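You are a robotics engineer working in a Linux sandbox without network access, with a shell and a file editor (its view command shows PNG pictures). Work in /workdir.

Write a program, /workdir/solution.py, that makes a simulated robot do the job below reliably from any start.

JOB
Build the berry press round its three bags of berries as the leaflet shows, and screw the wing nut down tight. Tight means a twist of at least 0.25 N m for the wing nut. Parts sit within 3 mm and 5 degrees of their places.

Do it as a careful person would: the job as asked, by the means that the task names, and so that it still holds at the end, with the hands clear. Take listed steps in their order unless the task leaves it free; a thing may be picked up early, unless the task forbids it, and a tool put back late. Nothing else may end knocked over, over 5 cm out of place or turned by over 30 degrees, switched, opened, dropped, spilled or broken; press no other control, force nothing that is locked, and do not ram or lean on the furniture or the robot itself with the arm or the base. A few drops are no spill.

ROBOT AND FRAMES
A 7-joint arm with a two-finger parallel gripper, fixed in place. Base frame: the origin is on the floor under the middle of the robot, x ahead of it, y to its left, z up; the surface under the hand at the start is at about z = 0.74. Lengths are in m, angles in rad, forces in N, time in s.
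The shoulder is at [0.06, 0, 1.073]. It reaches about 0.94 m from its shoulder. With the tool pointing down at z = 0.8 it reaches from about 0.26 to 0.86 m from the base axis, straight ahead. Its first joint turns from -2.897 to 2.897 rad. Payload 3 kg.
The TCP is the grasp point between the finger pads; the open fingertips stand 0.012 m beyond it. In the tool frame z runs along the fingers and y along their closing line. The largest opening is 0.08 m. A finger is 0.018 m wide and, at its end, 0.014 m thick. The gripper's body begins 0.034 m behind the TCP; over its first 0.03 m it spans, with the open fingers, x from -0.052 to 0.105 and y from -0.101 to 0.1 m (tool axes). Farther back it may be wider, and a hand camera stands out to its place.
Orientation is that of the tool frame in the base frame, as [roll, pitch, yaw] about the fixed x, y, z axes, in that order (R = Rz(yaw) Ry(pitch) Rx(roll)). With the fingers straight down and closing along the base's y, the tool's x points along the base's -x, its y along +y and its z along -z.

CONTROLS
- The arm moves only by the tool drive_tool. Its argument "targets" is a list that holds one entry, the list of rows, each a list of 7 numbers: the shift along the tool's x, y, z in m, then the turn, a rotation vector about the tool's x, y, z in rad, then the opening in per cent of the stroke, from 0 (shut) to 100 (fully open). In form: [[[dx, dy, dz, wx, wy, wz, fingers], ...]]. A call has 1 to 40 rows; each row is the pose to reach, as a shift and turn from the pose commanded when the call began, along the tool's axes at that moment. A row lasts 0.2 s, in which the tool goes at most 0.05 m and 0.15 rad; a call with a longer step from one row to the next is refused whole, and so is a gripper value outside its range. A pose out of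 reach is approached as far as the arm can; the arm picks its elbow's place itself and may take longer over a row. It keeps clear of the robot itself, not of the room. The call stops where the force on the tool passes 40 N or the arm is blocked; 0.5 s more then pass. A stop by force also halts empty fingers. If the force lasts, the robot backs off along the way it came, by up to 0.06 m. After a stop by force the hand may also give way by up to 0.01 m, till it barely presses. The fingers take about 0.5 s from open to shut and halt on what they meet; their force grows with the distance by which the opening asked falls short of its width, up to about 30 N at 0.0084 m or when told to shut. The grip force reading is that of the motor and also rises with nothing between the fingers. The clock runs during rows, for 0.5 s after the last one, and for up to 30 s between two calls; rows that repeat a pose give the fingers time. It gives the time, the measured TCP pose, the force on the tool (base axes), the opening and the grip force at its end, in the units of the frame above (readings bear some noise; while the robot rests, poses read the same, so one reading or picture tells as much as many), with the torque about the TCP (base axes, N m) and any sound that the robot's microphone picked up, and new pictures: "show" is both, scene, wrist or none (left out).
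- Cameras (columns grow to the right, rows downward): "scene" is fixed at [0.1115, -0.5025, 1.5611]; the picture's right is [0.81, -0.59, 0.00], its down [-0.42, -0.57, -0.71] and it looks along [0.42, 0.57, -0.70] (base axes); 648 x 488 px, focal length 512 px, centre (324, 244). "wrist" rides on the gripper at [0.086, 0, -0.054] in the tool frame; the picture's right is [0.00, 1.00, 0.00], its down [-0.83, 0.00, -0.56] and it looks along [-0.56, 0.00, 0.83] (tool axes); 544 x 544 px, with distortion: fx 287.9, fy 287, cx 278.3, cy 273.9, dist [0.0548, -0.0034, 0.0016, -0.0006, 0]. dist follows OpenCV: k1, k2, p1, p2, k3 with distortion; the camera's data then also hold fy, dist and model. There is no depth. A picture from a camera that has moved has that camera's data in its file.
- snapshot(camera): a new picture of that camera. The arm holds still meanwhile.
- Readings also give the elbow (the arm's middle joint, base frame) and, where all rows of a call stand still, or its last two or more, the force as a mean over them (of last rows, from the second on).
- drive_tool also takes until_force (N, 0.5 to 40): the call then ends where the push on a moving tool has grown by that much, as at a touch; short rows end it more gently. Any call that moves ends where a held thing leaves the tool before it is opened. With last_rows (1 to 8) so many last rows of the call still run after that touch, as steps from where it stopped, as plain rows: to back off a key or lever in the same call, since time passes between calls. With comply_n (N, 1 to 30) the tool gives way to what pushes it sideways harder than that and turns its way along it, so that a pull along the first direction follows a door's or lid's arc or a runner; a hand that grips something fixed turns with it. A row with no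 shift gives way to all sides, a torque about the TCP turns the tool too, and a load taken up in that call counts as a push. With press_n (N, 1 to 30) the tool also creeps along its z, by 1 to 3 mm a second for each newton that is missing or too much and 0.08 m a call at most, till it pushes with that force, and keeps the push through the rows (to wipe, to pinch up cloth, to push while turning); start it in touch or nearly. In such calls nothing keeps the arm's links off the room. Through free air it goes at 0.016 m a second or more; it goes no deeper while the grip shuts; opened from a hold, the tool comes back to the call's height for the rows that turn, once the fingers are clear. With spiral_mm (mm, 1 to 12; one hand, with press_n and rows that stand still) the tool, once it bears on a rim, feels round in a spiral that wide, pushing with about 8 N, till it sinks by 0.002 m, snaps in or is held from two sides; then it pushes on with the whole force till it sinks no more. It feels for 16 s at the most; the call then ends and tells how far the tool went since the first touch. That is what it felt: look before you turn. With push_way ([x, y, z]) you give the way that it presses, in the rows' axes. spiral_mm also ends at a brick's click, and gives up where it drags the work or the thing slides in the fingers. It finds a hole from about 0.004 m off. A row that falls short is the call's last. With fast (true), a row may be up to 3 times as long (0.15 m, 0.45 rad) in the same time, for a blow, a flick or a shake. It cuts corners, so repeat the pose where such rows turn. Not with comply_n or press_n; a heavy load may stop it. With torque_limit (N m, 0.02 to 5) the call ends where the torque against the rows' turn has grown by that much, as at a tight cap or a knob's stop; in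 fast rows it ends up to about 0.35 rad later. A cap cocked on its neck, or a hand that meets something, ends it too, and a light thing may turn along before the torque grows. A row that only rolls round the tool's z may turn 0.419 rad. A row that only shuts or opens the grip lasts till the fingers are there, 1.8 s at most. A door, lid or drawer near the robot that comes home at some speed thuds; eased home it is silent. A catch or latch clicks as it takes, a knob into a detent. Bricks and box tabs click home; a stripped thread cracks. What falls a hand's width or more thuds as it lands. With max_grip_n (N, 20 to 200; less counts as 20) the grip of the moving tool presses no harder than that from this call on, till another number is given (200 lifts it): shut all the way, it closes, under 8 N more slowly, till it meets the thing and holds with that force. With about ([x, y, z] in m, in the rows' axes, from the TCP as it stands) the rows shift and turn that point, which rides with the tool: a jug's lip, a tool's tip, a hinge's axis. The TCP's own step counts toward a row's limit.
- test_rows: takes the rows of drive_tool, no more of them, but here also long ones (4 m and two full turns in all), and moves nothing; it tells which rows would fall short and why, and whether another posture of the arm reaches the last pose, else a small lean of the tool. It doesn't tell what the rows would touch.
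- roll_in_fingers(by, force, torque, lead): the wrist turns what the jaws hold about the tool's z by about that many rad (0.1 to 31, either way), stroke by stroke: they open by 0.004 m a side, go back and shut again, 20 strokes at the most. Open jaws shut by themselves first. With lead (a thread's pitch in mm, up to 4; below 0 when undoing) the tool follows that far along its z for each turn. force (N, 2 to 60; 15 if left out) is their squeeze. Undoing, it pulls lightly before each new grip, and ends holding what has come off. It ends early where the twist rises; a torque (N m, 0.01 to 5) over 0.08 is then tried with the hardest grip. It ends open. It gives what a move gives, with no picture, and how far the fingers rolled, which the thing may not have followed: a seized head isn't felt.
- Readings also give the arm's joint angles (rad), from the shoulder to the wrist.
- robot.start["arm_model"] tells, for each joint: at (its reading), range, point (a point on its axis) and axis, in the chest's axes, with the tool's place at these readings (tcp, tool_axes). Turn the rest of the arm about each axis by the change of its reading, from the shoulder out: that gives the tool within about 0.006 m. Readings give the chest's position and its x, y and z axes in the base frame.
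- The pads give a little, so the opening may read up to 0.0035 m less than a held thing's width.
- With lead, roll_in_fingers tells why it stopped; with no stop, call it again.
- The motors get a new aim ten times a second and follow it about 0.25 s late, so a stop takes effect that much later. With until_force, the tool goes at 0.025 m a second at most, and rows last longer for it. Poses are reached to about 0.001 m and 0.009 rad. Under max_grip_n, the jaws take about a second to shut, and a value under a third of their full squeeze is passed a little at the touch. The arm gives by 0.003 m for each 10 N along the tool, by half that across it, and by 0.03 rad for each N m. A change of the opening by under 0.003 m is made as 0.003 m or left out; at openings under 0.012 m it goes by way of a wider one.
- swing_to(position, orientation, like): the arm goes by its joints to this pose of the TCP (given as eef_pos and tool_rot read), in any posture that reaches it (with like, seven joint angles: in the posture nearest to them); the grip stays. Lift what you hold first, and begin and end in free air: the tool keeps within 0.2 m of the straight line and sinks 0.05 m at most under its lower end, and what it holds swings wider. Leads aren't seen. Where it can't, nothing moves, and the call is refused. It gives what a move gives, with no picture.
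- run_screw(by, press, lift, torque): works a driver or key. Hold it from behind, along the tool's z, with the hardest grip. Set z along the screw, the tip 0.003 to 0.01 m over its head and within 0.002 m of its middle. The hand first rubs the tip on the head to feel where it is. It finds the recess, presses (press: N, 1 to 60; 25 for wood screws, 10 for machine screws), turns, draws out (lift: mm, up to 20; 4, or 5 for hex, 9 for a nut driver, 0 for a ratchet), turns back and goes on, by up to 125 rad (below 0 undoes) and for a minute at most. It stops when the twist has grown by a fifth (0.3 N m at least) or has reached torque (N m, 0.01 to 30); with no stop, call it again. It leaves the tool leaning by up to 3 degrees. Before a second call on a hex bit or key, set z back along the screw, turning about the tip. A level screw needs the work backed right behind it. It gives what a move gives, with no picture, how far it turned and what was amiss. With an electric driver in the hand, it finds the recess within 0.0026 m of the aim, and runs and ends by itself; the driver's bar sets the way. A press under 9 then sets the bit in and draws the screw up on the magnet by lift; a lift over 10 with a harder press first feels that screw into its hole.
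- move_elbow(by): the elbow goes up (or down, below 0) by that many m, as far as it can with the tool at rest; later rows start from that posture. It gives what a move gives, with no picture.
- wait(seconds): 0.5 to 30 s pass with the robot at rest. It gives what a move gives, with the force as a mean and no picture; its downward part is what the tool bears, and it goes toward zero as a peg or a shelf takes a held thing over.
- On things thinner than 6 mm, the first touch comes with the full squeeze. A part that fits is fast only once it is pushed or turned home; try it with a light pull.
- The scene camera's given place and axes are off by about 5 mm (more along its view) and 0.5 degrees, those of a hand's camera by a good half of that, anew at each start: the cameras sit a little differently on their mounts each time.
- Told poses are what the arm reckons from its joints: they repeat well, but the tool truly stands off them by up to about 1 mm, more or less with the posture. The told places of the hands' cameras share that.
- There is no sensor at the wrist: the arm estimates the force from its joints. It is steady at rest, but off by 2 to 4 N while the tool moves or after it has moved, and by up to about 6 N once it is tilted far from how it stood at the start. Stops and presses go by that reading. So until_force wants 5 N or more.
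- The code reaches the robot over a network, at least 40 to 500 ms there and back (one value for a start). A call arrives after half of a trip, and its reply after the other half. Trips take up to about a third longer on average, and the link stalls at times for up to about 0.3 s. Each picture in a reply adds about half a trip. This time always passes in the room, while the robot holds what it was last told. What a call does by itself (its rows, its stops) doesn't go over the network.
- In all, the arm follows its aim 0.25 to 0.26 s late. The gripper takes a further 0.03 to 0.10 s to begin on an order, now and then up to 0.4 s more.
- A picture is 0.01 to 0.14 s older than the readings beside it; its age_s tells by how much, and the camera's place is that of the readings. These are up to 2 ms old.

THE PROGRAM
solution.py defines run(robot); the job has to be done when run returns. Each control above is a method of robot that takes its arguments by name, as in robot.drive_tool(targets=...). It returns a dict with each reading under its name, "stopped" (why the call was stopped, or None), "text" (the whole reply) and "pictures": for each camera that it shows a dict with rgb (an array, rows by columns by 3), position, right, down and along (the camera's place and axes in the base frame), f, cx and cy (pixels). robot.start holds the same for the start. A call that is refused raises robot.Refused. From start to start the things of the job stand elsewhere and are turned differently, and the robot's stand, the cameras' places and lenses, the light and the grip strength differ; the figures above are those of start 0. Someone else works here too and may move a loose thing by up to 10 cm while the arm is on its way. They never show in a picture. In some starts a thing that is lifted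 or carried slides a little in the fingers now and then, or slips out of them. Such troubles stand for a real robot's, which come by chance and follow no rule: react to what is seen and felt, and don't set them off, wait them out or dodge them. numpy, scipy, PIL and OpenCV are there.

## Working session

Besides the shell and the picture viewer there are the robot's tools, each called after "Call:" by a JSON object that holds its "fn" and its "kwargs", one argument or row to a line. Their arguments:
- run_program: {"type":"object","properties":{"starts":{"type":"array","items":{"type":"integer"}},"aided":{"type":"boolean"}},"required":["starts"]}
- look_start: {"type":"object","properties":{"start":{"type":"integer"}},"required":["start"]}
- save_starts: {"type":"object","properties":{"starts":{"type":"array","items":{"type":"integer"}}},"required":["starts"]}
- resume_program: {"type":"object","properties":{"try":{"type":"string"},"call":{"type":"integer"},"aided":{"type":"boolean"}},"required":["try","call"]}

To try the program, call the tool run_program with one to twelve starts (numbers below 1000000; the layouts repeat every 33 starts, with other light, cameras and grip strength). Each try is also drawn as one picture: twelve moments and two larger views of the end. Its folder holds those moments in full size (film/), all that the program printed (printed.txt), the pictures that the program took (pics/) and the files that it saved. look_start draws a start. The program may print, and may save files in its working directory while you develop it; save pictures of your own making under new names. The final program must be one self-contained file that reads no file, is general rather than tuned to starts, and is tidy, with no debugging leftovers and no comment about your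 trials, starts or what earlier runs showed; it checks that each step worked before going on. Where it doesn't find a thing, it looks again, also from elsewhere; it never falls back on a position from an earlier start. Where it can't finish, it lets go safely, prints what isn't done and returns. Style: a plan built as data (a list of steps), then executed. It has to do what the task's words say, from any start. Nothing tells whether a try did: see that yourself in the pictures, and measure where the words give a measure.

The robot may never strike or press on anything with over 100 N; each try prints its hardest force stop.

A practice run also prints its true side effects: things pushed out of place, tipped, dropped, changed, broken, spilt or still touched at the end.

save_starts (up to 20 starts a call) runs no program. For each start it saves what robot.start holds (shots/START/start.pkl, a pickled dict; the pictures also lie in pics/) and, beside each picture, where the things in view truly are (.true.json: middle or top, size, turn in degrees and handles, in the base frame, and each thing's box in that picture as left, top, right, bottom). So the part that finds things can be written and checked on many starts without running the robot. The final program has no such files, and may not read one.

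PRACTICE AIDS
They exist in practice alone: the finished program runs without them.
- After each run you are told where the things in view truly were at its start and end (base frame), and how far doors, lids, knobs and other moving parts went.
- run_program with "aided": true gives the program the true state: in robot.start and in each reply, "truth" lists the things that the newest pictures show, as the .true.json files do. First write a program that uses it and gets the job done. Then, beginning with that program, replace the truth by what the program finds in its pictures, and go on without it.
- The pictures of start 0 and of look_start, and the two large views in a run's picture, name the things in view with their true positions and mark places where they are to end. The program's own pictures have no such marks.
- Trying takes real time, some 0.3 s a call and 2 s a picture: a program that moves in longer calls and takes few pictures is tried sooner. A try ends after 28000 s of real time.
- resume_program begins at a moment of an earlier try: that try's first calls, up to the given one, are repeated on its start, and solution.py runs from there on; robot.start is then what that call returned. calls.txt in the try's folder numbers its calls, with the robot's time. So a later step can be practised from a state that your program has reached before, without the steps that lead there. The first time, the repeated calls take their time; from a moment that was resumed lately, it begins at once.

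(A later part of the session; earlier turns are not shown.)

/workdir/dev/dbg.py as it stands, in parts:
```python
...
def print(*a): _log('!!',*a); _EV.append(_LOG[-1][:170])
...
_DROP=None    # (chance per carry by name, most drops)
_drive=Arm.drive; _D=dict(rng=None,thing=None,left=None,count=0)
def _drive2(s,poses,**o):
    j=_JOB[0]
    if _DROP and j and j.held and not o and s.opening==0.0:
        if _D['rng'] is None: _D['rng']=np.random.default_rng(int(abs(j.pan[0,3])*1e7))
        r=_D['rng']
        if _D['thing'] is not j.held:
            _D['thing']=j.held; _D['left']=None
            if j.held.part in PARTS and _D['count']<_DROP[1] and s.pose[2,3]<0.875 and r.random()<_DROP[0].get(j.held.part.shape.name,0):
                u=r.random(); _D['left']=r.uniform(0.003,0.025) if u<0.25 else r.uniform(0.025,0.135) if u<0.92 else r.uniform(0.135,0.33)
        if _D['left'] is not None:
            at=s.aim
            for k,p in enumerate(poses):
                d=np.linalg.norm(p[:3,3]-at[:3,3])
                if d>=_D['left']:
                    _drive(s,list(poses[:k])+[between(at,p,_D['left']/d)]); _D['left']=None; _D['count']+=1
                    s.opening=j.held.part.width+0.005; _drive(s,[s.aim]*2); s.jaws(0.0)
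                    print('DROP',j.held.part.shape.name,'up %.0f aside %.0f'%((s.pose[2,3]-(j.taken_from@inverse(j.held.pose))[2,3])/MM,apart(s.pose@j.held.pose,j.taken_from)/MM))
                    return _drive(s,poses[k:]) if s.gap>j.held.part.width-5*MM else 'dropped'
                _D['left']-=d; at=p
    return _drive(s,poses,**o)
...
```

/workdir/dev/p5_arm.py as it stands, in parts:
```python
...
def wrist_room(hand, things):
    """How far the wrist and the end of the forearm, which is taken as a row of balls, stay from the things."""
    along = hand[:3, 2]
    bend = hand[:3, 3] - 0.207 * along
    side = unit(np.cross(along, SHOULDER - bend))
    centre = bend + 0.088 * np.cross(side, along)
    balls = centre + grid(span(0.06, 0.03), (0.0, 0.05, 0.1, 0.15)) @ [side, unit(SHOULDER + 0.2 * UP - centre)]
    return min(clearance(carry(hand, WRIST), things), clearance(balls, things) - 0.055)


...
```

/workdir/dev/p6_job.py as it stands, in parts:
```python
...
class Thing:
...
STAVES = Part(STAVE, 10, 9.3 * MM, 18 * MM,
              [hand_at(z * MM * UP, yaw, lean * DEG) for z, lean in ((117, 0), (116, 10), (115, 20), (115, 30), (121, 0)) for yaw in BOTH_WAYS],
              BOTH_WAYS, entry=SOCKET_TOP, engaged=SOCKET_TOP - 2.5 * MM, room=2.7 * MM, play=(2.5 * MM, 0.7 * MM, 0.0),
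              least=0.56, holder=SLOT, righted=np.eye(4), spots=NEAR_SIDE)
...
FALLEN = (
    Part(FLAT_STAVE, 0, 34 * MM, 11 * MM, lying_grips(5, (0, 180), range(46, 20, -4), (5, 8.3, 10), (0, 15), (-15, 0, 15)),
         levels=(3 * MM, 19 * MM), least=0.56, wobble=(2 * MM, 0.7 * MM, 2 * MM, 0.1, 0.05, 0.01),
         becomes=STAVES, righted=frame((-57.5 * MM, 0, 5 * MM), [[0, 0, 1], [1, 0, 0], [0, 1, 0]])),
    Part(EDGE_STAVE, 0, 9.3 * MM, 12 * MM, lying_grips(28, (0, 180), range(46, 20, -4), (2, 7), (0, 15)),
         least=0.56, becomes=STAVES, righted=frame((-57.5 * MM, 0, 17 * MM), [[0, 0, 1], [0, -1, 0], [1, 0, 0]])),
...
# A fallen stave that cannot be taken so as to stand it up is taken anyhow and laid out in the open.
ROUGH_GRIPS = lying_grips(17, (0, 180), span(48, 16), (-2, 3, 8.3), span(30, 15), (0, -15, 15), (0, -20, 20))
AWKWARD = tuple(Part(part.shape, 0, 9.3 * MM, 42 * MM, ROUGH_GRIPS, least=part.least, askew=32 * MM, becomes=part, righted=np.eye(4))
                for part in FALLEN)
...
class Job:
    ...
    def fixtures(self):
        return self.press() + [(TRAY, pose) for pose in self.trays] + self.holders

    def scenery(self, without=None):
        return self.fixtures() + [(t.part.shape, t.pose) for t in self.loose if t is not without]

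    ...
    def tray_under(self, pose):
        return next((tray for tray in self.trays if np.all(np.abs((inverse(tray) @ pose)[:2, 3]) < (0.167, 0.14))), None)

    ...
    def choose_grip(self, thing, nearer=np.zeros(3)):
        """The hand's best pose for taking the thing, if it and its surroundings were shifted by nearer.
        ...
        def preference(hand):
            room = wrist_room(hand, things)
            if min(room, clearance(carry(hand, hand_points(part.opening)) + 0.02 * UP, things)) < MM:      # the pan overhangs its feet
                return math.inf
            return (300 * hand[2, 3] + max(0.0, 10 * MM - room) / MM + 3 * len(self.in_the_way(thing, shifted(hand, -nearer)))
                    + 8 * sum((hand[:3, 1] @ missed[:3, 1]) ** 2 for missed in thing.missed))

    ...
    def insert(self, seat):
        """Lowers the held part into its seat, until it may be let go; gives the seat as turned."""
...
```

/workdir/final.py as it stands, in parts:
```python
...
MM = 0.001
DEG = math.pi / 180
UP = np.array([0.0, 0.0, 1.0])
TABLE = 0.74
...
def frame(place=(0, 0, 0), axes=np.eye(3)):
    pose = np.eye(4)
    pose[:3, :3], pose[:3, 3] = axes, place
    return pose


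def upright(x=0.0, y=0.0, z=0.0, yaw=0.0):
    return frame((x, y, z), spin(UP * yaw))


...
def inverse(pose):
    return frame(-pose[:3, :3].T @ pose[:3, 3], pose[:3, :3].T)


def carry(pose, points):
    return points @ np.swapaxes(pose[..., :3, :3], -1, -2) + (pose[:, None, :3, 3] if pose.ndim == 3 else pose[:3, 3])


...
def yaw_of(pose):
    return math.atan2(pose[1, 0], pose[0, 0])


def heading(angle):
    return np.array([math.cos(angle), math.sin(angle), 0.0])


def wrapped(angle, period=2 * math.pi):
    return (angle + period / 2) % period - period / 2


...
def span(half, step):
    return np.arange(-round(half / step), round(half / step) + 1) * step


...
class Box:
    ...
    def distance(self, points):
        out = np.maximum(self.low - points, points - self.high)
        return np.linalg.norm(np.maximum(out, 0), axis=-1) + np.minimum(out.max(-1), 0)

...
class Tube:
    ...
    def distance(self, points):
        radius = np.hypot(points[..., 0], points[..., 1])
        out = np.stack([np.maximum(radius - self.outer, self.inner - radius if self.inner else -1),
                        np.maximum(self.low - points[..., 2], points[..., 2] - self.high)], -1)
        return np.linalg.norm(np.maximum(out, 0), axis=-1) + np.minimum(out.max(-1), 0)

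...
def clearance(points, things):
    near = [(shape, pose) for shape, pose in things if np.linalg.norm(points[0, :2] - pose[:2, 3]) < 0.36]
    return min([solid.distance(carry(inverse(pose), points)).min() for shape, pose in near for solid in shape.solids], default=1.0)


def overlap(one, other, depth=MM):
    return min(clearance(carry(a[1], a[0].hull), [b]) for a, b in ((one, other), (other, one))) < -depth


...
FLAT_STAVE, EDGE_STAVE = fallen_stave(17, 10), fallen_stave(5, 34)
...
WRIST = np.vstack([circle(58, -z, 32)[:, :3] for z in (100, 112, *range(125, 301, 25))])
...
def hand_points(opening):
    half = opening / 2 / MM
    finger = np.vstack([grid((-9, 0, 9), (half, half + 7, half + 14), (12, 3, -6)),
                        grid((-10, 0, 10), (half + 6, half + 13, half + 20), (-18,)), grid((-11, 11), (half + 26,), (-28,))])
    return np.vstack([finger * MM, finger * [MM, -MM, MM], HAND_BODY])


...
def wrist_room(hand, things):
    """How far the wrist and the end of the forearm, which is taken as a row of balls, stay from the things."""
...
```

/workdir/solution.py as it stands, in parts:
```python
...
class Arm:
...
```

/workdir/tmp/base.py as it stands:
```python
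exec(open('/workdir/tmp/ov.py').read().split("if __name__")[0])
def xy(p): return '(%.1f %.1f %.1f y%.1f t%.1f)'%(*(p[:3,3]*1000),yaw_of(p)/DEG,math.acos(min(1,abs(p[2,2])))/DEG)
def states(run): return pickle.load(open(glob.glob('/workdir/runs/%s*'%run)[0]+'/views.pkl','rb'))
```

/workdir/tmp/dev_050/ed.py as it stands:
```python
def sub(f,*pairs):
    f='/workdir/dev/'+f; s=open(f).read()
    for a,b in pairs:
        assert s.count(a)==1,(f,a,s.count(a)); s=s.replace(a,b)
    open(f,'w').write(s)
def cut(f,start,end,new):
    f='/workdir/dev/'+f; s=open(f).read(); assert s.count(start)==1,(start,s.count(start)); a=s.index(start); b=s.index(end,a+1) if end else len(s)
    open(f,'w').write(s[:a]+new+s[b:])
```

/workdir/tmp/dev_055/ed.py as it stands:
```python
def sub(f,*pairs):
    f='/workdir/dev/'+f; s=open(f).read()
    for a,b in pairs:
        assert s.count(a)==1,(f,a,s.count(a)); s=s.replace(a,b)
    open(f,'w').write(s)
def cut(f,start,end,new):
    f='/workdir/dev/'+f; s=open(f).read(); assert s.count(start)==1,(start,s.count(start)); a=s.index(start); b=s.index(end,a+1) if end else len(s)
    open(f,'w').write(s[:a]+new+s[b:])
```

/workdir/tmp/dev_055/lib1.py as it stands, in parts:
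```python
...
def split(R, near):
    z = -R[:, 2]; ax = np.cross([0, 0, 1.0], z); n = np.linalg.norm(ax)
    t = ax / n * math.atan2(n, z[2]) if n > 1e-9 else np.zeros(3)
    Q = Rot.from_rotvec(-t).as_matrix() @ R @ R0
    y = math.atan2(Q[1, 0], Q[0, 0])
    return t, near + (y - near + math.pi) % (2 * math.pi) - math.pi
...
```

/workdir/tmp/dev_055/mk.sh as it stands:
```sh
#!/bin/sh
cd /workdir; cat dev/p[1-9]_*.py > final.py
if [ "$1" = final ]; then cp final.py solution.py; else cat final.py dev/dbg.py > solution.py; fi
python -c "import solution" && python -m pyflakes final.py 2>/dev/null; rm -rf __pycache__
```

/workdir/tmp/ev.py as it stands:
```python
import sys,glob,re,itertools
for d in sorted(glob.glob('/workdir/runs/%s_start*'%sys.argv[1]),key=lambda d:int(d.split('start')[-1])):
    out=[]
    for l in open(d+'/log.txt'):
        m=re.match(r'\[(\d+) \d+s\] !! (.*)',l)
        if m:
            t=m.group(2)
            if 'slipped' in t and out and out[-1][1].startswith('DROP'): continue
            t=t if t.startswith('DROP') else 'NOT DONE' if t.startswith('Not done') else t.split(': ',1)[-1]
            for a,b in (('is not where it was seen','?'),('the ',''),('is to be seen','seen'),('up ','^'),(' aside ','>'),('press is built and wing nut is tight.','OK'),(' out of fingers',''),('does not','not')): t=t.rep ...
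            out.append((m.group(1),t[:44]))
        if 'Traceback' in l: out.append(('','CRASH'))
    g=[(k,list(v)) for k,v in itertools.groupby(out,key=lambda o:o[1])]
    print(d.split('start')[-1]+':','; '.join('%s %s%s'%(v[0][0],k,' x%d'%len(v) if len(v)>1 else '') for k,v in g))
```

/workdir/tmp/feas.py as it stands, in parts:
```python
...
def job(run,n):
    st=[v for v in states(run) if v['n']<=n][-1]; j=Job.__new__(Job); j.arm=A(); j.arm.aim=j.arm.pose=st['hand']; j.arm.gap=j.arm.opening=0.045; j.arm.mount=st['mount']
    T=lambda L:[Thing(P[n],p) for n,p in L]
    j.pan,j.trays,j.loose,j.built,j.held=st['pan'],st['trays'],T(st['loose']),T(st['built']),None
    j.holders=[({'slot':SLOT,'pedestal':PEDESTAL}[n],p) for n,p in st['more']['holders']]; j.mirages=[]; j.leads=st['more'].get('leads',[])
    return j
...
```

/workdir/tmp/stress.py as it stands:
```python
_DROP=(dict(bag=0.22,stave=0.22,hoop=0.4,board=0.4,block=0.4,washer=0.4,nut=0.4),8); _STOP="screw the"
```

```bash
cd /workdir; export OMP_NUM_THREADS=1; python - <<'E'
exec(open('/workdir/tmp/feas.py').read().split("if __name__")[0])
j=job('055_start12',360); t=j.loose[0]
for pos,rpy in (((.6936,.2285,.7893),(-4.2,26.1,69.9)),((.6488,.2446,.8744),(-4.1,21.2,71.0))):
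    g=frame(pos,Rotation.from_euler('xyz',np.array(rpy)*DEG+[math.pi,0,math.pi]).as_matrix())
    pts=carry(g,hand_points(0.045))
    for s,p in j.scenery(t):
        for so in s.solids:
            d=so.distance(carry(inverse(p),pts))
            if d.min()<0.02: print(s.name,'%.1f'%(d.min()/MM),np.round(hand_points(0.045)[d.argmin()]/MM))
    print('wrist',wrist_room(g,j.scenery(t)),clearance(carry(g,WRIST),j.scenery(t)))
E
```

```text
pan 0.1 [105.  13. -52.]
pan 14.5 [105.  13. -52.]
wrist -0.02244936415481944 0.026370244201978837
stave -2.1 [105.  13. -52.]
stave -0.6 [105.  13. -52.]
stave 14.4 [105.  13. -52.]
stave 15.9 [105.  13. -52.]
wrist 0.049259455990577634 0.06264330022178313
```

```bash
cd /workdir; export OMP_NUM_THREADS=1; python - <<'E'
import sys; sys.path.insert(0,'dev')
from ed import *
sub('p6_job.py',
('''            if min(room, clearance(carry(hand, hand_points(part.opening)) + 0.02 * UP, things)) < MM:      # the pan overhangs its feet
''','''            way_down = np.vstack([carry(hand, hand_points(part.opening)) + rise * MM * UP for rise in (9, 18, 27)])
            if min(room, clearance(way_down, things)) < MM:
'''),
('(-2, 3, 8.3), span(30, 15)','(-2, 3, 8.3, 10.5, 13), span(30, 15)'))
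sub('p5_arm.py',('clearance(balls, things) - 0.055','clearance(balls, things) - 0.05'))
E
dev/mk.sh; python tmp/feas.py; cat > tmp/feas2.py <<'E'
exec(open('/workdir/tmp/feas.py').read().split("if __name__")[0])
rng=np.random.default_rng(1); out=[]
for run,n in (('055_start11',406),('055_start12',360),('055_start3',413),('055_start5',369)):
    j=job(run,n); j.loose=[t for t in j.loose if t.part.kind is not STAVES]; base=list(j.loose)
    tray=max(j.trays,key=lambda t:t[1,3]); way=math.atan2(*(tray[:2,3]-j.pan[:2,3])[::-1])
    k=0
    while k<14:
        a=way+rng.uniform(-1.2,1.2); r=rng.uniform(0.09,0.17); p=upright(*(j.pan[:3,3]+r*heading(a))[:2],TABLE,rng.uniform(0,math.pi))
        if j.tray_under(p) is not None or any(overlap((FLAT_STAVE,p),o) for o in j.fixtures()) or np.linalg.norm(carry(inverse(j.pan)@p,FLAT_STAVE.hull)[:,:2],axis=1).min()<0.07: continue
        k+=1; t=Thing(FALLEN[0],p); j.loose=base+[t]; h=j.choose_grip(t)
        q=inverse(j.pan)@p; rad=abs(wrapped(yaw_of(q)-math.atan2(q[1,3],q[0,3]),math.pi))/DEG
        out.append('%s r%.0f a%.0f'%('NONE' if h is None else 'awk' if t.part in AWKWARD else 'dir',r*1000,rad))
print('; '.join(sorted(out)))
E
time python tmp/feas2.py
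```

```text
fallen stave AWK (486.3 261.9 740.0 y66.4 t0.0) -> (493.1 283.0 756.3 y-93.6 t30.0) room 7.5 wrist 49.0 0.7s
fallen stave  (701.6 252.9 753.9 y70.9 t12.0) -> (696.1 228.9 763.6 y-109.1 t19.3) room 9.8 wrist 16.4 0.3s
fallen stave  (432.0 550.5 745.2 y5.3 t2.4) -> (385.0 546.2 773.3 y-174.7 t2.4) room 8.8 wrist 100.4 0.4s
fallen stave AWK (528.0 541.4 758.2 y9.3 t46.8) -> (544.4 540.4 759.7 y-170.7 t0.0) room 8.5 wrist 78.1 10.3s
fallen stave AWK (529.8 526.1 749.3 y9.6 t43.3) -> (543.3 540.2 760.1 y-170.4 t1.6) room 7.1 wrist 77.1 10.7s
fallen stave  (422.8 650.0 743.1 y6.2 t2.6) -> (457.9 653.8 771.5 y6.2 t2.6) room 13.4 wrist 97.4 0.3s
NONE r102 a65; NONE r105 a79; NONE r109 a76; NONE r111 a88; NONE r113 a89; NONE r122 a89; NONE r130 a81; NONE r130 a87; NONE r131 a89; NONE r132 a88; NONE r151 a83; NONE r91 a72; NONE r95 a86; NONE r97 a71; NONE r98 a73; awk r103 a62; awk r107 a56; awk r111 a62; awk r111 a66; awk r112 a68; awk r115 a73; awk r121 a73; awk r122 a63; awk r125 a37; awk r125 a77; awk r126 a61; awk r129 a23; awk r129 a61; awk r130 a86; awk r132 a34; awk r132 a58; awk r133 a25; awk r141 a41; awk r141 a84; awk r142 a45; awk r148 a54; awk r149 a48; awk r150 a74; awk r150 a88; awk r151 a9; awk r153 a33; awk r156 a84; awk r160 a52; dir r115 a48; dir r124 a54; dir r131 a33; dir r138 a48; dir r139 a39; dir r140 a53; dir r141 a14; dir r141 a54; dir r144 a31; dir r152 a4; dir r154 a48; dir r165 a30; dir r169 a39
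real	0m48.432s
user	0m48.172s
sys	0m0.051s
```

```bash
cd /workdir; python - <<'E'
import sys; sys.path.insert(0,'dev')
from ed import *
sub('dbg.py',("u=r.random(); _D['left']=r.uniform(0.003,0.025) if u<0.25 else r.uniform(0.025,0.135) if u<0.92 else r.uniform(0.135,0.33)","_D['left']=_HEIGHT(r)"),
("_drive=Arm.drive;","_HEIGHT=lambda r:r.uniform(0.06,0.135) if r.random()<0.9 else r.uniform(0.135,0.2)\n_drive=Arm.drive;"))
open('tmp/stress.py','w').write('_DROP=(dict(bag=0.2,stave=0.25),4); _STOP="put the hoop"\n')
E
dev/mk.sh; cat tmp/stress.py >> solution.py
```

```text
(no output)
```

Call:
{"fn": "run_program", "kwargs": {
  "starts": [3,5,11,12,13,14,15,16,17,18,19,20]
}}

```text
start 3: the program ran to its end; ended at 1085 s after 476 calls; force stops 0; side effects: none; picture: runs/056_start3/film.png
truly, at the start (base frame, m): berry press pan middle [0.598, 0.248, 0.837], turned 70.0 degrees; muslin berry bag middle [0.67, 0.66, 0.783], turned -85.0 degrees; muslin berry bag middle [0.678, 0.57, 0.783], turned -85.0 degrees; muslin berry bag middle [0.686, 0.481, 0.783], turned -85.0 degrees; press stave middle [0.49, 0.654, 0.801], turned -85.0 degrees; press stave middle [0.495, 0.604, 0.801], turned -85.0 degrees; press stave middle [0.499, 0.554, 0.801], turned -85.0 degrees; press stave middle [0.503, 0.504, 0.801], turned -85.0 degrees; press stave middle [0.508, 0.455, 0.801], turned -85.0 degrees; press stave middle [0.575, 0.661, 0.801], turned -85.0 degrees; press stave middle [0.579, 0.612, 0.801], turned -85.0 degrees; press stave middle [0.584, 0.562, 0.801], turned -85.0 degrees; press stave middle [0.588, 0.512, 0.801], turned -85.0 degrees; press stave middle [0.593, 0.462, 0.801], turned -85.0 degrees; basket hoop middle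 [0.63, -0.027, 0.754], turned -93.0 degrees; pressing board middle [0.471, -0.003, 0.758], turned -93.0 degrees
truly, at the end (base frame, m): berry press pan middle [0.598, 0.248, 0.837], turned 70.0 degrees; muslin berry bag middle [0.61, 0.277, 0.815], turned 125.0 degrees; press stave middle [0.586, 0.324, 0.833], turned -92.0 degrees; press stave middle [0.545, 0.311, 0.833], turned -56.0 degrees; press stave middle [0.627, 0.309, 0.833], turned -128.0 degrees; basket hoop middle [0.63, -0.027, 0.754], turned -93.0 degrees; pressing board middle [0.471, -0.003, 0.758], turned -93.0 degrees; pressing block middle [0.63, -0.164, 0.759], turned -93.0 degrees; thrust washer middle [0.545, -0.163, 0.755], turned -93.0 degrees; wing nut middle [0.461, -0.139, 0.76], turned -93.0 degrees; press staves tray middle [0.566, 0.561, 0.752], turned -85.0 degrees
[388 868s] !! DROP stave up 128 aside 1
[388 868s] !! stand stave 10 in its socket: the stave slipped out of the fingers
[396 881s] !! stand stave 10 in its socket: the stave is not where it was seen
[438 1007s] !! DROP stave up 91 aside 1
[438 1007s] !! stand stave 10 in its socket: the stave slipped out of the fingers
[476 1085s] !! The press is built and the wing nut is tight.
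cpu 208

start 5: the program ran to its end; ended at 1902 s after 664 calls; force stops 0; side effects: none; picture: runs/056_start5/film.png
truly, at the start (base frame, m): berry press pan middle [0.59, 0.202, 0.837], turned 101.0 degrees; muslin berry bag middle [0.751, 0.581, 0.783], turned -90.0 degrees; muslin berry bag middle [0.751, 0.491, 0.783], turned -90.0 degrees; muslin berry bag middle [0.75, 0.401, 0.783], turned -90.0 degrees; press stave middle [0.571, 0.592, 0.801], turned -90.0 degrees; press stave middle [0.571, 0.542, 0.801], turned -90.0 degrees; press stave middle [0.571, 0.492, 0.801], turned -90.0 degrees; press stave middle [0.57, 0.442, 0.801], turned -90.0 degrees; press stave middle [0.57, 0.392, 0.801], turned -90.0 degrees; press stave middle [0.656, 0.591, 0.801], turned -90.0 degrees; press stave middle [0.656, 0.541, 0.801], turned -90.0 degrees; press stave middle [0.656, 0.491, 0.801], turned -90.0 degrees; press stave middle [0.655, 0.441, 0.801], turned -90.0 degrees; press stave middle [0.655, 0.391, 0.801], turned -90.0 degrees; basket hoop middle [0.7, -0.082, 0.754], turned -84.0 degrees; pressing board middle [0.539, -0.081, 0.758], turned -84.0 degrees
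truly, at the end (base frame, m): berry press pan middle [0.59, 0.202, 0.837], turned 101.0 degrees; muslin berry bag middle [0.599, 0.173, 0.815], turned -113.0 degrees; muslin berry bag middle [0.586, 0.232, 0.815], turned -139.0 degrees; muslin berry bag middle [0.542, 0.193, 0.815], turned -43.0 degrees; press stave middle [0.542, 0.26, 0.833], turned -61.0 degrees; press stave middle [0.584, 0.268, 0.833], turned -97.0 degrees; press stave middle [0.436, 0.501, 0.768], turned -84.0 degrees; press stave middle [0.623, 0.25, 0.833], turned -133.0 degrees; press stave middle [0.644, 0.213, 0.833], turned -169.0 degrees; press stave middle [0.515, 0.578, 0.761], turned -111.0 degrees; press stave middle [0.439, 0.424, 0.749], turned 8.0 degrees; press stave middle [0.482, 0.669, 0.754], turned -90.0 degrees; press stave middle [0.589, 0.46, 0.802], turned -90.0 degrees; press stave middle [0.594, 0.431, 0.811], turned -90.0 degrees; basket hoop middle [0.7, -0.082, 0.754], turned -84.0 degrees; pressing board middle [0.539, -0.081, 0.758], turned -84.0 degrees
[597 1679s] !! stand stave 5 in its socket: the fingers missed the stave
[606 1699s] !! stand stave 5 in its socket: the fingers missed the stave
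[615 1719s] !! stand stave 5 in its socket: the fingers missed the stave
[615 1719s] !! stand stave 5 in its socket: the hand cannot get at the stave
[663 1900s] !! stand stave 5 in its socket: the fingers missed the stave
[664 1902s] !! Not done: stand stave 5 in its socket; stand stave 6 in its socket; stand stave 7 in its socket; stand stave 8 in its socket; stand stave 9 in its socket; 
cpu 758

start 11: the program ran to its end; ended at 509 s after 289 calls; force stops 0; side effects: none; picture: runs/056_start11/film.png
truly, at the start (base frame, m): berry press pan middle [0.545, 0.151, 0.837], turned -69.0 degrees; muslin berry bag middle [0.673, 0.568, 0.783], turned -87.0 degrees; muslin berry bag middle [0.678, 0.478, 0.783], turned -87.0 degrees; muslin berry bag middle [0.683, 0.388, 0.783], turned -87.0 degrees; press stave middle [0.493, 0.568, 0.801], turned -87.0 degrees; press stave middle [0.496, 0.518, 0.801], turned -87.0 degrees; press stave middle [0.498, 0.468, 0.801], turned -87.0 degrees; press stave middle [0.501, 0.418, 0.801], turned -87.0 degrees; press stave middle [0.504, 0.368, 0.801], turned -87.0 degrees; press stave middle [0.578, 0.572, 0.801], turned -87.0 degrees; press stave middle [0.58, 0.522, 0.801], turned -87.0 degrees; press stave middle [0.583, 0.473, 0.801], turned -87.0 degrees; press stave middle [0.586, 0.423, 0.801], turned -87.0 degrees; press stave middle [0.589, 0.373, 0.801], turned -87.0 degrees; basket hoop middle [0.631, -0.13, 0.754], turned -88.0 degrees; pressing board middle [0.47, -0.118, 0.758], turned -88.0 degrees
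truly, at the end (base frame, m): berry press pan middle [0.545, 0.151, 0.837], turned -69.0 degrees; muslin berry bag middle [0.554, 0.122, 0.815], turned 4.0 degrees; muslin berry bag middle [0.591, 0.168, 0.815], turned 173.0 degrees; muslin berry bag middle [0.533, 0.178, 0.815], turned 46.0 degrees; press stave middle [0.556, 0.226, 0.833], turned -87.0 degrees; press stave middle [0.624, 0.181, 0.833], turned -159.0 degrees; press stave middle [0.563, 0.086, 0.833], turned -87.0 degrees; press stave middle [0.521, 0.098, 0.833], turned -123.0 degrees; press stave middle [0.493, 0.131, 0.833], turned -159.0 degrees; press stave middle [0.492, 0.174, 0.833], turned -15.0 degrees; press stave middle [0.515, 0.21, 0.833], turned -51.0 degrees; press stave middle [0.597, 0.214, 0.833], turned -123.0 degrees; press stave middle [0.626, 0.138, 0.833], turned -15.0 degrees; press stave middle [0.603, 0.102, 0.833], turned 129.0 degrees; pressing board middle [0.47, -0.118, 0.758], turned -88.0 degrees; press staves tray middle [0.573, 0.472, 0.752], turned -87.0 degrees
[65 146s] !! DROP bag up 60 aside 0
[65 146s] !! stand bag 3 between the ribs: the bag slipped out of the fingers
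[188 347s] !! stand stave 6 in its socket: the stave slipped out of the fingers
[289 509s] !! The press is built and the wing nut is tight.
cpu 36

start 12: the program ran to its end; ended at 684 s after 333 calls; force stops 0; side effects: none; picture: runs/056_start12/film.png
truly, at the start (base frame, m): berry press pan middle [0.568, 0.082, 0.837], turned 93.0 degrees; muslin berry bag middle [0.705, 0.489, 0.783], turned -91.0 degrees; muslin berry bag middle [0.704, 0.399, 0.783], turned -91.0 degrees; muslin berry bag middle [0.702, 0.309, 0.783], turned -91.0 degrees; press stave middle [0.525, 0.502, 0.801], turned -91.0 degrees; press stave middle [0.524, 0.452, 0.801], turned -91.0 degrees; press stave middle [0.524, 0.402, 0.801], turned -91.0 degrees; press stave middle [0.523, 0.352, 0.801], turned -91.0 degrees; press stave middle [0.522, 0.302, 0.801], turned -91.0 degrees; press stave middle [0.61, 0.5, 0.801], turned -91.0 degrees; press stave middle [0.609, 0.45, 0.801], turned -91.0 degrees; press stave middle [0.609, 0.4, 0.801], turned -91.0 degrees; press stave middle [0.608, 0.35, 0.801], turned -91.0 degrees; press stave middle [0.607, 0.3, 0.801], turned -91.0 degrees; basket hoop middle [0.649, -0.215, 0.754], turned -97.0 degrees; pressing board middle [0.492, -0.18, 0.758], turned -97.0 degrees
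truly, at the end (base frame, m): berry press pan middle [0.568, 0.082, 0.837], turned 93.0 degrees; muslin berry bag middle [0.569, 0.112, 0.815], turned -178.0 degrees; muslin berry bag middle [0.519, 0.079, 0.815], turned -66.0 degrees; muslin berry bag middle [0.573, 0.052, 0.815], turned 52.0 degrees; press stave middle [0.535, 0.014, 0.833], turned -106.0 degrees; press stave middle [0.495, 0.12, 0.833], turned -33.0 degrees; press stave middle [0.572, 0.149, 0.833], turned -105.0 degrees; press stave middle [0.608, 0.125, 0.833], turned -141.0 degrees; press stave middle [0.623, 0.084, 0.833], turned -177.0 degrees; press stave middle [0.612, 0.043, 0.833], turned -34.0 degrees; press stave middle [0.578, 0.016, 0.833], turned -69.0 degrees; press stave middle [0.499, 0.037, 0.833], turned -141.0 degrees; press stave middle [0.484, 0.078, 0.833], turned -178.0 degrees; press stave middle [0.529, 0.147, 0.833], turned -69.0 degrees; basket hoop middle [0.649, -0.215, 0.754], turned -97.0 degrees; pressing board middle [0.492, -0.18, 0.758], turned -97.0 degrees
[101 234s] !! stand stave 1 in its socket: the stave slipped out of the fingers
[119 264s] !! DROP stave up 61 aside 0
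[119 264s] !! stand stave 1 in its socket: the stave slipped out of the fingers
[168 358s] !! DROP stave up 100 aside 0
[168 358s] !! stand stave 3 in its socket: the stave slipped out of the fingers
[333 684s] !! The press is built and the wing nut is tight.
cpu 39

start 13: the program ran to its end; ended at 760 s after 397 calls; force stops 0; side effects: none; picture: runs/056_start13/film.png
truly, at the start (base frame, m): berry press pan middle [0.532, 0.157, 0.837], turned -7.0 degrees; muslin berry bag middle [0.71, 0.545, 0.783], turned -90.0 degrees; muslin berry bag middle [0.71, 0.455, 0.783], turned -90.0 degrees; muslin berry bag middle [0.71, 0.365, 0.783], turned -90.0 degrees; press stave middle [0.53, 0.555, 0.801], turned -90.0 degrees; press stave middle [0.53, 0.505, 0.801], turned -90.0 degrees; press stave middle [0.53, 0.455, 0.801], turned -90.0 degrees; press stave middle [0.53, 0.405, 0.801], turned -90.0 degrees; press stave middle [0.53, 0.355, 0.801], turned -90.0 degrees; press stave middle [0.615, 0.555, 0.801], turned -90.0 degrees; press stave middle [0.615, 0.505, 0.801], turned -90.0 degrees; press stave middle [0.615, 0.455, 0.801], turned -90.0 degrees; press stave middle [0.615, 0.405, 0.801], turned -90.0 degrees; press stave middle [0.615, 0.355, 0.801], turned -90.0 degrees; basket hoop middle [0.632, -0.106, 0.754], turned -80.0 degrees; pressing board middle [0.471, -0.117, 0.758], turned -80.0 degrees
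truly, at the end (base frame, m): berry press pan middle [0.532, 0.157, 0.837], turned -7.0 degrees; muslin berry bag middle [0.561, 0.152, 0.815], turned 53.0 degrees; muslin berry bag middle [0.502, 0.158, 0.815], turned 41.0 degrees; muslin berry bag middle [0.537, 0.206, 0.815], turned -97.0 degrees; press stave middle [0.471, 0.202, 0.833], turned -25.0 degrees; press stave middle [0.543, 0.242, 0.833], turned -97.0 degrees; press stave middle [0.597, 0.143, 0.833], turned -25.0 degrees; press stave middle [0.567, 0.111, 0.833], turned 119.0 degrees; press stave middle [0.524, 0.103, 0.833], turned -97.0 degrees; press stave middle [0.486, 0.122, 0.833], turned -133.0 degrees; press stave middle [0.465, 0.159, 0.833], turned -169.0 degrees; press stave middle [0.5, 0.234, 0.833], turned -61.0 degrees; press stave middle [0.582, 0.223, 0.833], turned -133.0 degrees; press stave middle [0.602, 0.185, 0.833], turned -169.0 degrees; basket hoop middle [0.632, -0.106, 0.754], turned -80.0 degrees; pressing board middle [0.471, -0.117, 0.758], turned -80.0 degrees
[67 137s] !! DROP bag up 134 aside 1
[67 137s] !! stand bag 2 between the ribs: the bag slipped out of the fingers
[100 195s] !! stand bag 3 between the ribs: the bag is not where it was seen
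[188 417s] !! DROP bag up 70 aside 1
[188 417s] !! stand bag 3 between the ribs: the bag slipped out of the fingers
[397 760s] !! The press is built and the wing nut is tight.
cpu 134

start 14: the program ran to its end; ended at 992 s after 446 calls; force stops 0; side effects: none; picture: runs/056_start14/film.png
truly, at the start (base frame, m): berry press pan middle [0.552, 0.139, 0.837], turned -78.0 degrees; muslin berry bag middle [0.698, 0.531, 0.783], turned -95.0 degrees; muslin berry bag middle [0.69, 0.442, 0.783], turned -95.0 degrees; muslin berry bag middle [0.682, 0.352, 0.783], turned -95.0 degrees; press stave middle [0.52, 0.557, 0.801], turned -95.0 degrees; press stave middle [0.515, 0.507, 0.801], turned -95.0 degrees; press stave middle [0.511, 0.457, 0.801], turned -95.0 degrees; press stave middle [0.507, 0.408, 0.801], turned -95.0 degrees; press stave middle [0.502, 0.358, 0.801], turned -95.0 degrees; press stave middle [0.605, 0.55, 0.801], turned -95.0 degrees; press stave middle [0.6, 0.5, 0.801], turned -95.0 degrees; press stave middle [0.596, 0.45, 0.801], turned -95.0 degrees; press stave middle [0.591, 0.4, 0.801], turned -95.0 degrees; press stave middle [0.587, 0.35, 0.801], turned -95.0 degrees; basket hoop middle [0.632, -0.148, 0.754], turned -80.0 degrees; pressing board middle [0.471, -0.159, 0.758], turned -80.0 degrees
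truly, at the end (base frame, m): berry press pan middle [0.552, 0.139, 0.837], turned -78.0 degrees; muslin berry bag middle [0.558, 0.11, 0.815], turned -3.0 degrees; muslin berry bag middle [0.601, 0.151, 0.815], turned 167.0 degrees; muslin berry bag middle [0.544, 0.169, 0.815], turned -13.0 degrees; press stave middle [0.574, 0.212, 0.833], turned -95.0 degrees; press stave middle [0.636, 0.157, 0.833], turned -168.0 degrees; press stave middle [0.602, 0.082, 0.833], turned 121.0 degrees; press stave middle [0.52, 0.09, 0.833], turned -132.0 degrees; press stave middle [0.498, 0.128, 0.833], turned -168.0 degrees; press stave middle [0.532, 0.203, 0.833], turned -59.0 degrees; press stave middle [0.503, 0.171, 0.833], turned -23.0 degrees; press stave middle [0.614, 0.195, 0.833], turned -132.0 degrees; press stave middle [0.631, 0.115, 0.833], turned -24.0 degrees; press stave middle [0.56, 0.073, 0.833], turned -96.0 degrees; basket hoop middle [0.632, -0.148, 0.754], turned -80.0 degrees; pressing board middle [0.471, -0.159, 0.758], turned -80.0 degrees
[295 514s] !! DROP stave up 71 aside 0
[295 514s] !! stand stave 9 in its socket: the stave slipped out of the fingers
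[325 566s] !! stand stave 10 in its socket: the stave is not where it was seen
[361 708s] !! stand stave 10 in its socket: the stave is not where it was seen
[391 809s] !! stand stave 10 in its socket: no stave is to be seen
[446 992s] !! The press is built and the wing nut is tight.
cpu 278

start 15: the program ran to its end; ended at 1767 s after 636 calls; force stops 0; side effects: berry stave on the floor; picture: runs/056_start15/film.png
truly, at the start (base frame, m): berry press pan middle [0.667, 0.044, 0.837], turned 73.0 degrees; muslin berry bag middle [0.796, 0.459, 0.783], turned -91.0 degrees; muslin berry bag middle [0.795, 0.369, 0.783], turned -91.0 degrees; muslin berry bag middle [0.793, 0.279, 0.783], turned -91.0 degrees; press stave middle [0.617, 0.472, 0.801], turned -91.0 degrees; press stave middle [0.616, 0.422, 0.801], turned -91.0 degrees; press stave middle [0.615, 0.372, 0.801], turned -91.0 degrees; press stave middle [0.614, 0.322, 0.801], turned -91.0 degrees; press stave middle [0.613, 0.272, 0.801], turned -91.0 degrees; press stave middle [0.702, 0.471, 0.801], turned -91.0 degrees; press stave middle [0.701, 0.421, 0.801], turned -91.0 degrees; press stave middle [0.7, 0.371, 0.801], turned -91.0 degrees; press stave middle [0.699, 0.321, 0.801], turned -91.0 degrees; press stave middle [0.698, 0.271, 0.801], turned -91.0 degrees; basket hoop middle [0.753, -0.242, 0.754], turned -92.0 degrees; pressing board middle [0.594, -0.219, 0.758], turned -92.0 degrees
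truly, at the end (base frame, m): berry press pan middle [0.667, 0.044, 0.837], turned 73.0 degrees; muslin berry bag middle [0.679, 0.072, 0.815], turned 142.0 degrees; muslin berry bag middle [0.619, 0.058, 0.815], turned -87.0 degrees; muslin berry bag middle [0.662, 0.013, 0.815], turned 33.0 degrees; press stave middle [0.587, 0.025, 0.833], turned -161.0 degrees; press stave middle [0.652, 0.118, 0.833], turned -89.0 degrees; press stave middle [0.719, 0.071, 0.833], turned -161.0 degrees; press stave middle [0.72, 0.028, 0.833], turned -17.0 degrees; press stave middle [0.654, -0.022, 0.833], turned -89.0 degrees; press stave middle [0.613, -0.009, 0.833], turned -125.0 degrees; press stave middle [0.586, 0.069, 0.833], turned -17.0 degrees; press stave middle [0.611, 0.104, 0.833], turned -53.0 degrees; press stave middle [0.693, 0.105, 0.833], turned -125.0 degrees; basket hoop middle [0.753, -0.242, 0.754], turned -92.0 degrees; pressing board middle [0.594, -0.219, 0.758], turned -92.0 degrees; pressing block middle [0.754, -0.379, 0.759], turned -92.0 degrees
[519 1204s] !! stand stave 10 in its socket: no stave is to be seen
[549 1341s] !! stand stave 10 in its socket: no stave is to be seen
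[577 1472s] !! stand stave 10 in its socket: no stave is to be seen
[605 1601s] !! stand stave 10 in its socket: no stave is to be seen
[635 1736s] !! stand stave 10 in its socket: no stave is to be seen
[636 1767s] !! Not done: stand stave 10 in its socket; leave the staves' tray where it stood
cpu 860

start 16: the program ran to its end; ended at 661 s after 321 calls; force stops 0; side effects: none; picture: runs/056_start16/film.png
truly, at the start (base frame, m): berry press pan middle [0.577, 0.023, 0.837], turned -93.0 degrees; muslin berry bag middle [0.686, 0.442, 0.783], turned -96.0 degrees; muslin berry bag middle [0.677, 0.353, 0.783], turned -96.0 degrees; muslin berry bag middle [0.667, 0.263, 0.783], turned -96.0 degrees; press stave middle [0.508, 0.472, 0.801], turned -96.0 degrees; press stave middle [0.503, 0.422, 0.801], turned -96.0 degrees; press stave middle [0.498, 0.373, 0.801], turned -96.0 degrees; press stave middle [0.492, 0.323, 0.801], turned -96.0 degrees; press stave middle [0.487, 0.273, 0.801], turned -96.0 degrees; press stave middle [0.593, 0.463, 0.801], turned -96.0 degrees; press stave middle [0.588, 0.413, 0.801], turned -96.0 degrees; press stave middle [0.582, 0.363, 0.801], turned -96.0 degrees; press stave middle [0.577, 0.314, 0.801], turned -96.0 degrees; press stave middle [0.571, 0.264, 0.801], turned -96.0 degrees; basket hoop middle [0.655, -0.243, 0.754], turned -88.0 degrees; pressing board middle [0.494, -0.231, 0.758], turned -88.0 degrees
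truly, at the end (base frame, m): berry press pan middle [0.578, 0.023, 0.837], turned -93.0 degrees; muslin berry bag middle [0.574, -0.007, 0.815], turned -129.0 degrees; muslin berry bag middle [0.628, 0.02, 0.815], turned -29.0 degrees; muslin berry bag middle [0.577, 0.053, 0.815], turned -9.0 degrees; press stave middle [0.617, 0.087, 0.833], turned -111.0 degrees; press stave middle [0.662, 0.019, 0.833], turned 177.0 degrees; press stave middle [0.611, -0.046, 0.833], turned 105.0 degrees; press stave middle [0.534, -0.016, 0.833], turned -147.0 degrees; press stave middle [0.523, 0.025, 0.833], turned 177.0 degrees; press stave middle [0.538, 0.066, 0.833], turned -39.0 degrees; press stave middle [0.575, 0.089, 0.833], turned -75.0 degrees; press stave middle [0.651, 0.06, 0.833], turned -147.0 degrees; press stave middle [0.647, -0.022, 0.833], turned -39.0 degrees; press stave middle [0.567, -0.043, 0.833], turned -111.0 degrees; basket hoop middle [0.655, -0.243, 0.754], turned -88.0 degrees; pressing board middle [0.494, -0.231, 0.758], turned -88.0 degrees
[55 131s] !! stand bag 2 between the ribs: the bag slipped out of the fingers
[66 152s] !! DROP bag up 70 aside 1
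[66 152s] !! stand bag 2 between the ribs: the bag slipped out of the fingers
[77 172s] !! DROP bag up 75 aside 0
[77 172s] !! stand bag 2 between the ribs: the bag slipped out of the fingers
[321 661s] !! The press is built and the wing nut is tight.
cpu 43

start 17: the program ran to its end; ended at 515 s after 290 calls; force stops 0; side effects: none; picture: runs/056_start17/film.png
truly, at the start (base frame, m): berry press pan middle [0.494, 0.173, 0.837], turned -92.0 degrees; muslin berry bag middle [0.704, 0.578, 0.783], turned -96.0 degrees; muslin berry bag middle [0.694, 0.489, 0.783], turned -96.0 degrees; muslin berry bag middle [0.684, 0.399, 0.783], turned -96.0 degrees; press stave middle [0.526, 0.608, 0.801], turned -96.0 degrees; press stave middle [0.52, 0.558, 0.801], turned -96.0 degrees; press stave middle [0.515, 0.508, 0.801], turned -96.0 degrees; press stave middle [0.51, 0.458, 0.801], turned -96.0 degrees; press stave middle [0.504, 0.409, 0.801], turned -96.0 degrees; press stave middle [0.61, 0.598, 0.801], turned -96.0 degrees; press stave middle [0.605, 0.549, 0.801], turned -96.0 degrees; press stave middle [0.6, 0.499, 0.801], turned -96.0 degrees; press stave middle [0.594, 0.449, 0.801], turned -96.0 degrees; press stave middle [0.589, 0.4, 0.801], turned -96.0 degrees; basket hoop middle [0.629, -0.106, 0.754], turned -91.0 degrees; pressing board middle [0.469, -0.087, 0.758], turned -91.0 degrees
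truly, at the end (base frame, m): berry press pan middle [0.494, 0.173, 0.837], turned -92.0 degrees; muslin berry bag middle [0.49, 0.143, 0.815], turned -119.0 degrees; muslin berry bag middle [0.542, 0.171, 0.815], turned 101.0 degrees; muslin berry bag middle [0.492, 0.203, 0.815], turned -28.0 degrees; press stave middle [0.532, 0.238, 0.833], turned -110.0 degrees; press stave middle [0.578, 0.17, 0.833], turned -2.0 degrees; press stave middle [0.527, 0.105, 0.833], turned -74.0 degrees; press stave middle [0.45, 0.134, 0.833], turned -146.0 degrees; press stave middle [0.439, 0.175, 0.833], turned 178.0 degrees; press stave middle [0.454, 0.216, 0.833], turned 142.0 degrees; press stave middle [0.489, 0.24, 0.833], turned -74.0 degrees; press stave middle [0.567, 0.211, 0.833], turned -146.0 degrees; press stave middle [0.564, 0.129, 0.833], turned 142.0 degrees; press stave middle [0.484, 0.107, 0.833], turned -110.0 degrees; basket hoop middle [0.629, -0.106, 0.754], turned -91.0 degrees; pressing board middle [0.469, -0.087, 0.758], turned -91.0 degrees
[93 202s] !! DROP stave up 68 aside 0
[93 202s] !! stand stave 1 in its socket: the stave slipped out of the fingers
[253 455s] !! DROP stave up 63 aside 1
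[253 455s] !! stand stave 9 in its socket: the stave slipped out of the fingers
[290 515s] !! The press is built and the wing nut is tight.
cpu 46

start 18: the program ran to its end; ended at 787 s after 394 calls; force stops 0; side effects: none; picture: runs/056_start18/film.png
truly, at the start (base frame, m): berry press pan middle [0.543, 0.138, 0.837], turned -81.0 degrees; muslin berry bag middle [0.696, 0.521, 0.783], turned -95.0 degrees; muslin berry bag middle [0.688, 0.432, 0.783], turned -95.0 degrees; muslin berry bag middle [0.68, 0.342, 0.783], turned -95.0 degrees; press stave middle [0.517, 0.547, 0.801], turned -95.0 degrees; press stave middle [0.513, 0.498, 0.801], turned -95.0 degrees; press stave middle [0.509, 0.448, 0.801], turned -95.0 degrees; press stave middle [0.504, 0.398, 0.801], turned -95.0 degrees; press stave middle [0.5, 0.348, 0.801], turned -95.0 degrees; press stave middle [0.602, 0.54, 0.801], turned -95.0 degrees; press stave middle [0.598, 0.49, 0.801], turned -95.0 degrees; press stave middle [0.593, 0.44, 0.801], turned -95.0 degrees; press stave middle [0.589, 0.39, 0.801], turned -95.0 degrees; press stave middle [0.584, 0.341, 0.801], turned -95.0 degrees; basket hoop middle [0.631, -0.142, 0.754], turned -84.0 degrees; pressing board middle [0.47, -0.143, 0.758], turned -84.0 degrees
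truly, at the end (base frame, m): berry press pan middle [0.543, 0.138, 0.837], turned -81.0 degrees; muslin berry bag middle [0.546, 0.108, 0.815], turned 4.0 degrees; muslin berry bag middle [0.592, 0.146, 0.815], turned -55.0 degrees; muslin berry bag middle [0.536, 0.168, 0.815], turned 24.0 degrees; press stave middle [0.569, 0.209, 0.833], turned -99.0 degrees; press stave middle [0.627, 0.151, 0.833], turned -171.0 degrees; press stave middle [0.496, 0.172, 0.833], turned -27.0 degrees; press stave middle [0.508, 0.091, 0.833], turned -135.0 degrees; press stave middle [0.489, 0.129, 0.833], turned -171.0 degrees; press stave middle [0.527, 0.202, 0.833], turned -63.0 degrees; press stave middle [0.608, 0.189, 0.833], turned -135.0 degrees; press stave middle [0.62, 0.108, 0.833], turned -27.0 degrees; press stave middle [0.59, 0.078, 0.833], turned -64.0 degrees; press stave middle [0.547, 0.071, 0.833], turned -99.0 degrees; basket hoop middle [0.631, -0.142, 0.754], turned -84.0 degrees; pressing board middle [0.47, -0.143, 0.758], turned -84.0 degrees
[173 330s] !! DROP stave up 75 aside 0
[173 330s] !! stand stave 4 in its socket: the stave slipped out of the fingers
[240 448s] !! DROP stave up 95 aside 0
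[240 448s] !! stand stave 6 in its socket: the stave slipped out of the fingers
[341 635s] !! stand stave 10 in its socket: the stave is not where it was seen
[394 786s] !! The press is built and the wing nut is tight.
cpu 89

start 19: the program ran to its end; ended at 603 s after 326 calls; force stops 0; side effects: none; picture: runs/056_start19/film.png
truly, at the start (base frame, m): berry press pan middle [0.613, 0.211, 0.837], turned 104.0 degrees; muslin berry bag middle [0.71, 0.595, 0.783], turned -90.0 degrees; muslin berry bag middle [0.71, 0.505, 0.783], turned -90.0 degrees; muslin berry bag middle [0.71, 0.415, 0.783], turned -90.0 degrees; press stave middle [0.53, 0.605, 0.801], turned -90.0 degrees; press stave middle [0.53, 0.555, 0.801], turned -90.0 degrees; press stave middle [0.53, 0.505, 0.801], turned -90.0 degrees; press stave middle [0.53, 0.455, 0.801], turned -90.0 degrees; press stave middle [0.53, 0.405, 0.801], turned -90.0 degrees; press stave middle [0.615, 0.605, 0.801], turned -90.0 degrees; press stave middle [0.615, 0.555, 0.801], turned -90.0 degrees; press stave middle [0.615, 0.505, 0.801], turned -90.0 degrees; press stave middle [0.615, 0.455, 0.801], turned -90.0 degrees; press stave middle [0.615, 0.405, 0.801], turned -90.0 degrees; basket hoop middle [0.621, -0.093, 0.754], turned -92.0 degrees; pressing board middle [0.462, -0.071, 0.758], turned -92.0 degrees
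truly, at the end (base frame, m): berry press pan middle [0.613, 0.211, 0.837], turned 104.0 degrees; muslin berry bag middle [0.607, 0.241, 0.815], turned 165.0 degrees; muslin berry bag middle [0.565, 0.199, 0.815], turned -54.0 degrees; muslin berry bag middle [0.623, 0.182, 0.815], turned 56.0 degrees; press stave middle [0.594, 0.138, 0.833], turned -94.0 degrees; press stave middle [0.531, 0.19, 0.833], turned -166.0 degrees; press stave middle [0.561, 0.266, 0.833], turned -57.0 degrees; press stave middle [0.643, 0.262, 0.833], turned -129.0 degrees; press stave middle [0.666, 0.225, 0.833], turned -165.0 degrees; press stave middle [0.663, 0.182, 0.833], turned 158.0 degrees; press stave middle [0.636, 0.148, 0.833], turned -58.0 degrees; press stave middle [0.554, 0.153, 0.833], turned -130.0 degrees; press stave middle [0.533, 0.233, 0.833], turned -22.0 degrees; press stave middle [0.603, 0.277, 0.833], turned -94.0 degrees; basket hoop middle [0.621, -0.093, 0.754], turned -92.0 degrees; pressing board middle [0.462, -0.071, 0.758], turned -92.0 degrees
[95 207s] !! stand bag 3 between the ribs: the bag slipped out of the fingers
[109 229s] !! DROP bag up 108 aside 0
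[109 229s] !! stand bag 3 between the ribs: the bag slipped out of the fingers
[138 281s] !! DROP stave up 124 aside 0
[138 281s] !! stand stave 1 in its socket: the stave slipped out of the fingers
[326 603s] !! The press is built and the wing nut is tight.
cpu 55

start 20: the program ran to its end; ended at 637 s after 303 calls; force stops 0; side effects: none; picture: runs/056_start20/film.png
truly, at the start (base frame, m): berry press pan middle [0.588, 0.207, 0.837], turned 4.0 degrees; muslin berry bag middle [0.702, 0.592, 0.783], turned -92.0 degrees; muslin berry bag middle [0.698, 0.502, 0.783], turned -92.0 degrees; muslin berry bag middle [0.695, 0.413, 0.783], turned -92.0 degrees; press stave middle [0.522, 0.609, 0.801], turned -92.0 degrees; press stave middle [0.52, 0.559, 0.801], turned -92.0 degrees; press stave middle [0.518, 0.509, 0.801], turned -92.0 degrees; press stave middle [0.517, 0.459, 0.801], turned -92.0 degrees; press stave middle [0.515, 0.409, 0.801], turned -92.0 degrees; press stave middle [0.607, 0.606, 0.801], turned -92.0 degrees; press stave middle [0.605, 0.556, 0.801], turned -92.0 degrees; press stave middle [0.603, 0.506, 0.801], turned -92.0 degrees; press stave middle [0.601, 0.456, 0.801], turned -92.0 degrees; press stave middle [0.6, 0.406, 0.801], turned -92.0 degrees; basket hoop middle [0.625, -0.08, 0.754], turned -83.0 degrees; pressing board middle [0.464, -0.082, 0.758], turned -83.0 degrees
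truly, at the end (base frame, m): berry press pan middle [0.588, 0.207, 0.837], turned 4.0 degrees; muslin berry bag middle [0.619, 0.207, 0.815], turned 61.0 degrees; muslin berry bag middle [0.584, 0.256, 0.815], turned -108.0 degrees; muslin berry bag middle [0.559, 0.202, 0.815], turned -18.0 degrees; press stave middle [0.519, 0.239, 0.833], turned -14.0 degrees; press stave middle [0.583, 0.292, 0.833], turned -86.0 degrees; press stave middle [0.652, 0.247, 0.833], turned -158.0 degrees; press stave middle [0.633, 0.168, 0.833], turned 130.0 degrees; press stave middle [0.592, 0.152, 0.833], turned -86.0 degrees; press stave middle [0.55, 0.163, 0.834], turned -122.0 degrees; press stave middle [0.522, 0.196, 0.833], turned -158.0 degrees; press stave middle [0.543, 0.275, 0.833], turned -50.0 degrees; press stave middle [0.625, 0.281, 0.833], turned -122.0 degrees; press stave middle [0.655, 0.205, 0.833], turned -14.0 degrees; basket hoop middle [0.625, -0.08, 0.754], turned -83.0 degrees; pressing board middle [0.464, -0.082, 0.758], turned -83.0 degrees
[138 314s] !! DROP stave up 123 aside 1
[138 314s] !! stand stave 3 in its socket: the stave slipped out of the fingers
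[303 637s] !! The press is built and the wing nut is tight.
cpu 47
```

```bash
cd /workdir; python tmp/ev.py 056; grep -h "took fallen" runs/056*/log.txt | cut -c1-100
```

```text
3: 58 bag slipped; 106 DROP stave ^86>1; 316 stave ?; 388 DROP stave ^128>1; 396 stave ?; 438 DROP stave ^91>1; 476 The OK
5: 42 DROP bag ^120>0; 50 bag ?; 129 no bag seen x2; 289 DROP bag ^68>0; 302 DROP bag ^122>1; 388 DROP stave ^140>2; 396 stave ?; 434 stave slipped; 473 fingers missed stave x6; 547 hand cannot get at stave; 597 fingers missed stave x3; 615 hand cannot get at stave; 663 fingers missed stave; 664 NOT DONE
11: 65 DROP bag ^60>0; 289 The OK
12: 47 DROP bag ^101>1; 101 DROP stave ^157>29; 119 DROP stave ^61>0; 168 DROP stave ^100>0; 333 The OK
13: 44 DROP bag ^92>0; 55 DROP bag ^128>0; 67 DROP bag ^134>1; 100 bag ?; 188 DROP bag ^70>1; 397 The OK
14: 188 DROP stave ^94>1; 265 DROP stave ^99>0 x2; 295 DROP stave ^71>0; 325 stave ? x2; 391 no stave seen; 446 The OK
15: 76 DROP bag ^116>1; 189 DROP stave ^118>1; 216 DROP stave ^93>0; 390 stave ?; 444 stave slipped; 455 DROP stave ^100>0; 463 stave ?; 491 no stave seen x6; 636 NOT DONE
16: 27 DROP bag ^125>0; 55 DROP bag ^116>0; 66 DROP bag ^70>1; 77 DROP bag ^75>0; 321 The OK
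17: 93 DROP stave ^68>0; 253 DROP stave ^63>1; 290 The OK
18: 46 DROP bag ^172>43; 100 DROP stave ^67>0; 173 DROP stave ^75>0; 240 DROP stave ^95>0; 341 stave ?; 394 The OK
19: 74 DROP bag ^71>0; 87 DROP bag ^131>1; 109 DROP bag ^108>0; 138 DROP stave ^124>0; 326 The OK
20: 138 DROP stave ^123>1; 303 The OK
[411 922s]   took fallen stave1 (635.4 497.4 774.0 y178.3 t0.0) gap 9.3
[428 916s]   took fallen stave1 (563.5 372.4 775.3 y-0.5 t8.2) gap 10.1
[363 723s]   took fallen stave0 (461.8 466.1 762.8 y-61.5 t9.7) gap 33.8
[339 723s]   took fallen stave11 (365.9 613.6 757.7 y6.2 t0.1) gap 10.1
[369 832s]   took fallen stave1 (342.5 334.7 770.0 y-20.1 t0.0) gap 9.4
[419 972s]   took fallen stave1 (391.6 358.4 770.0 y-23.9 t0.0) gap 9.4
```

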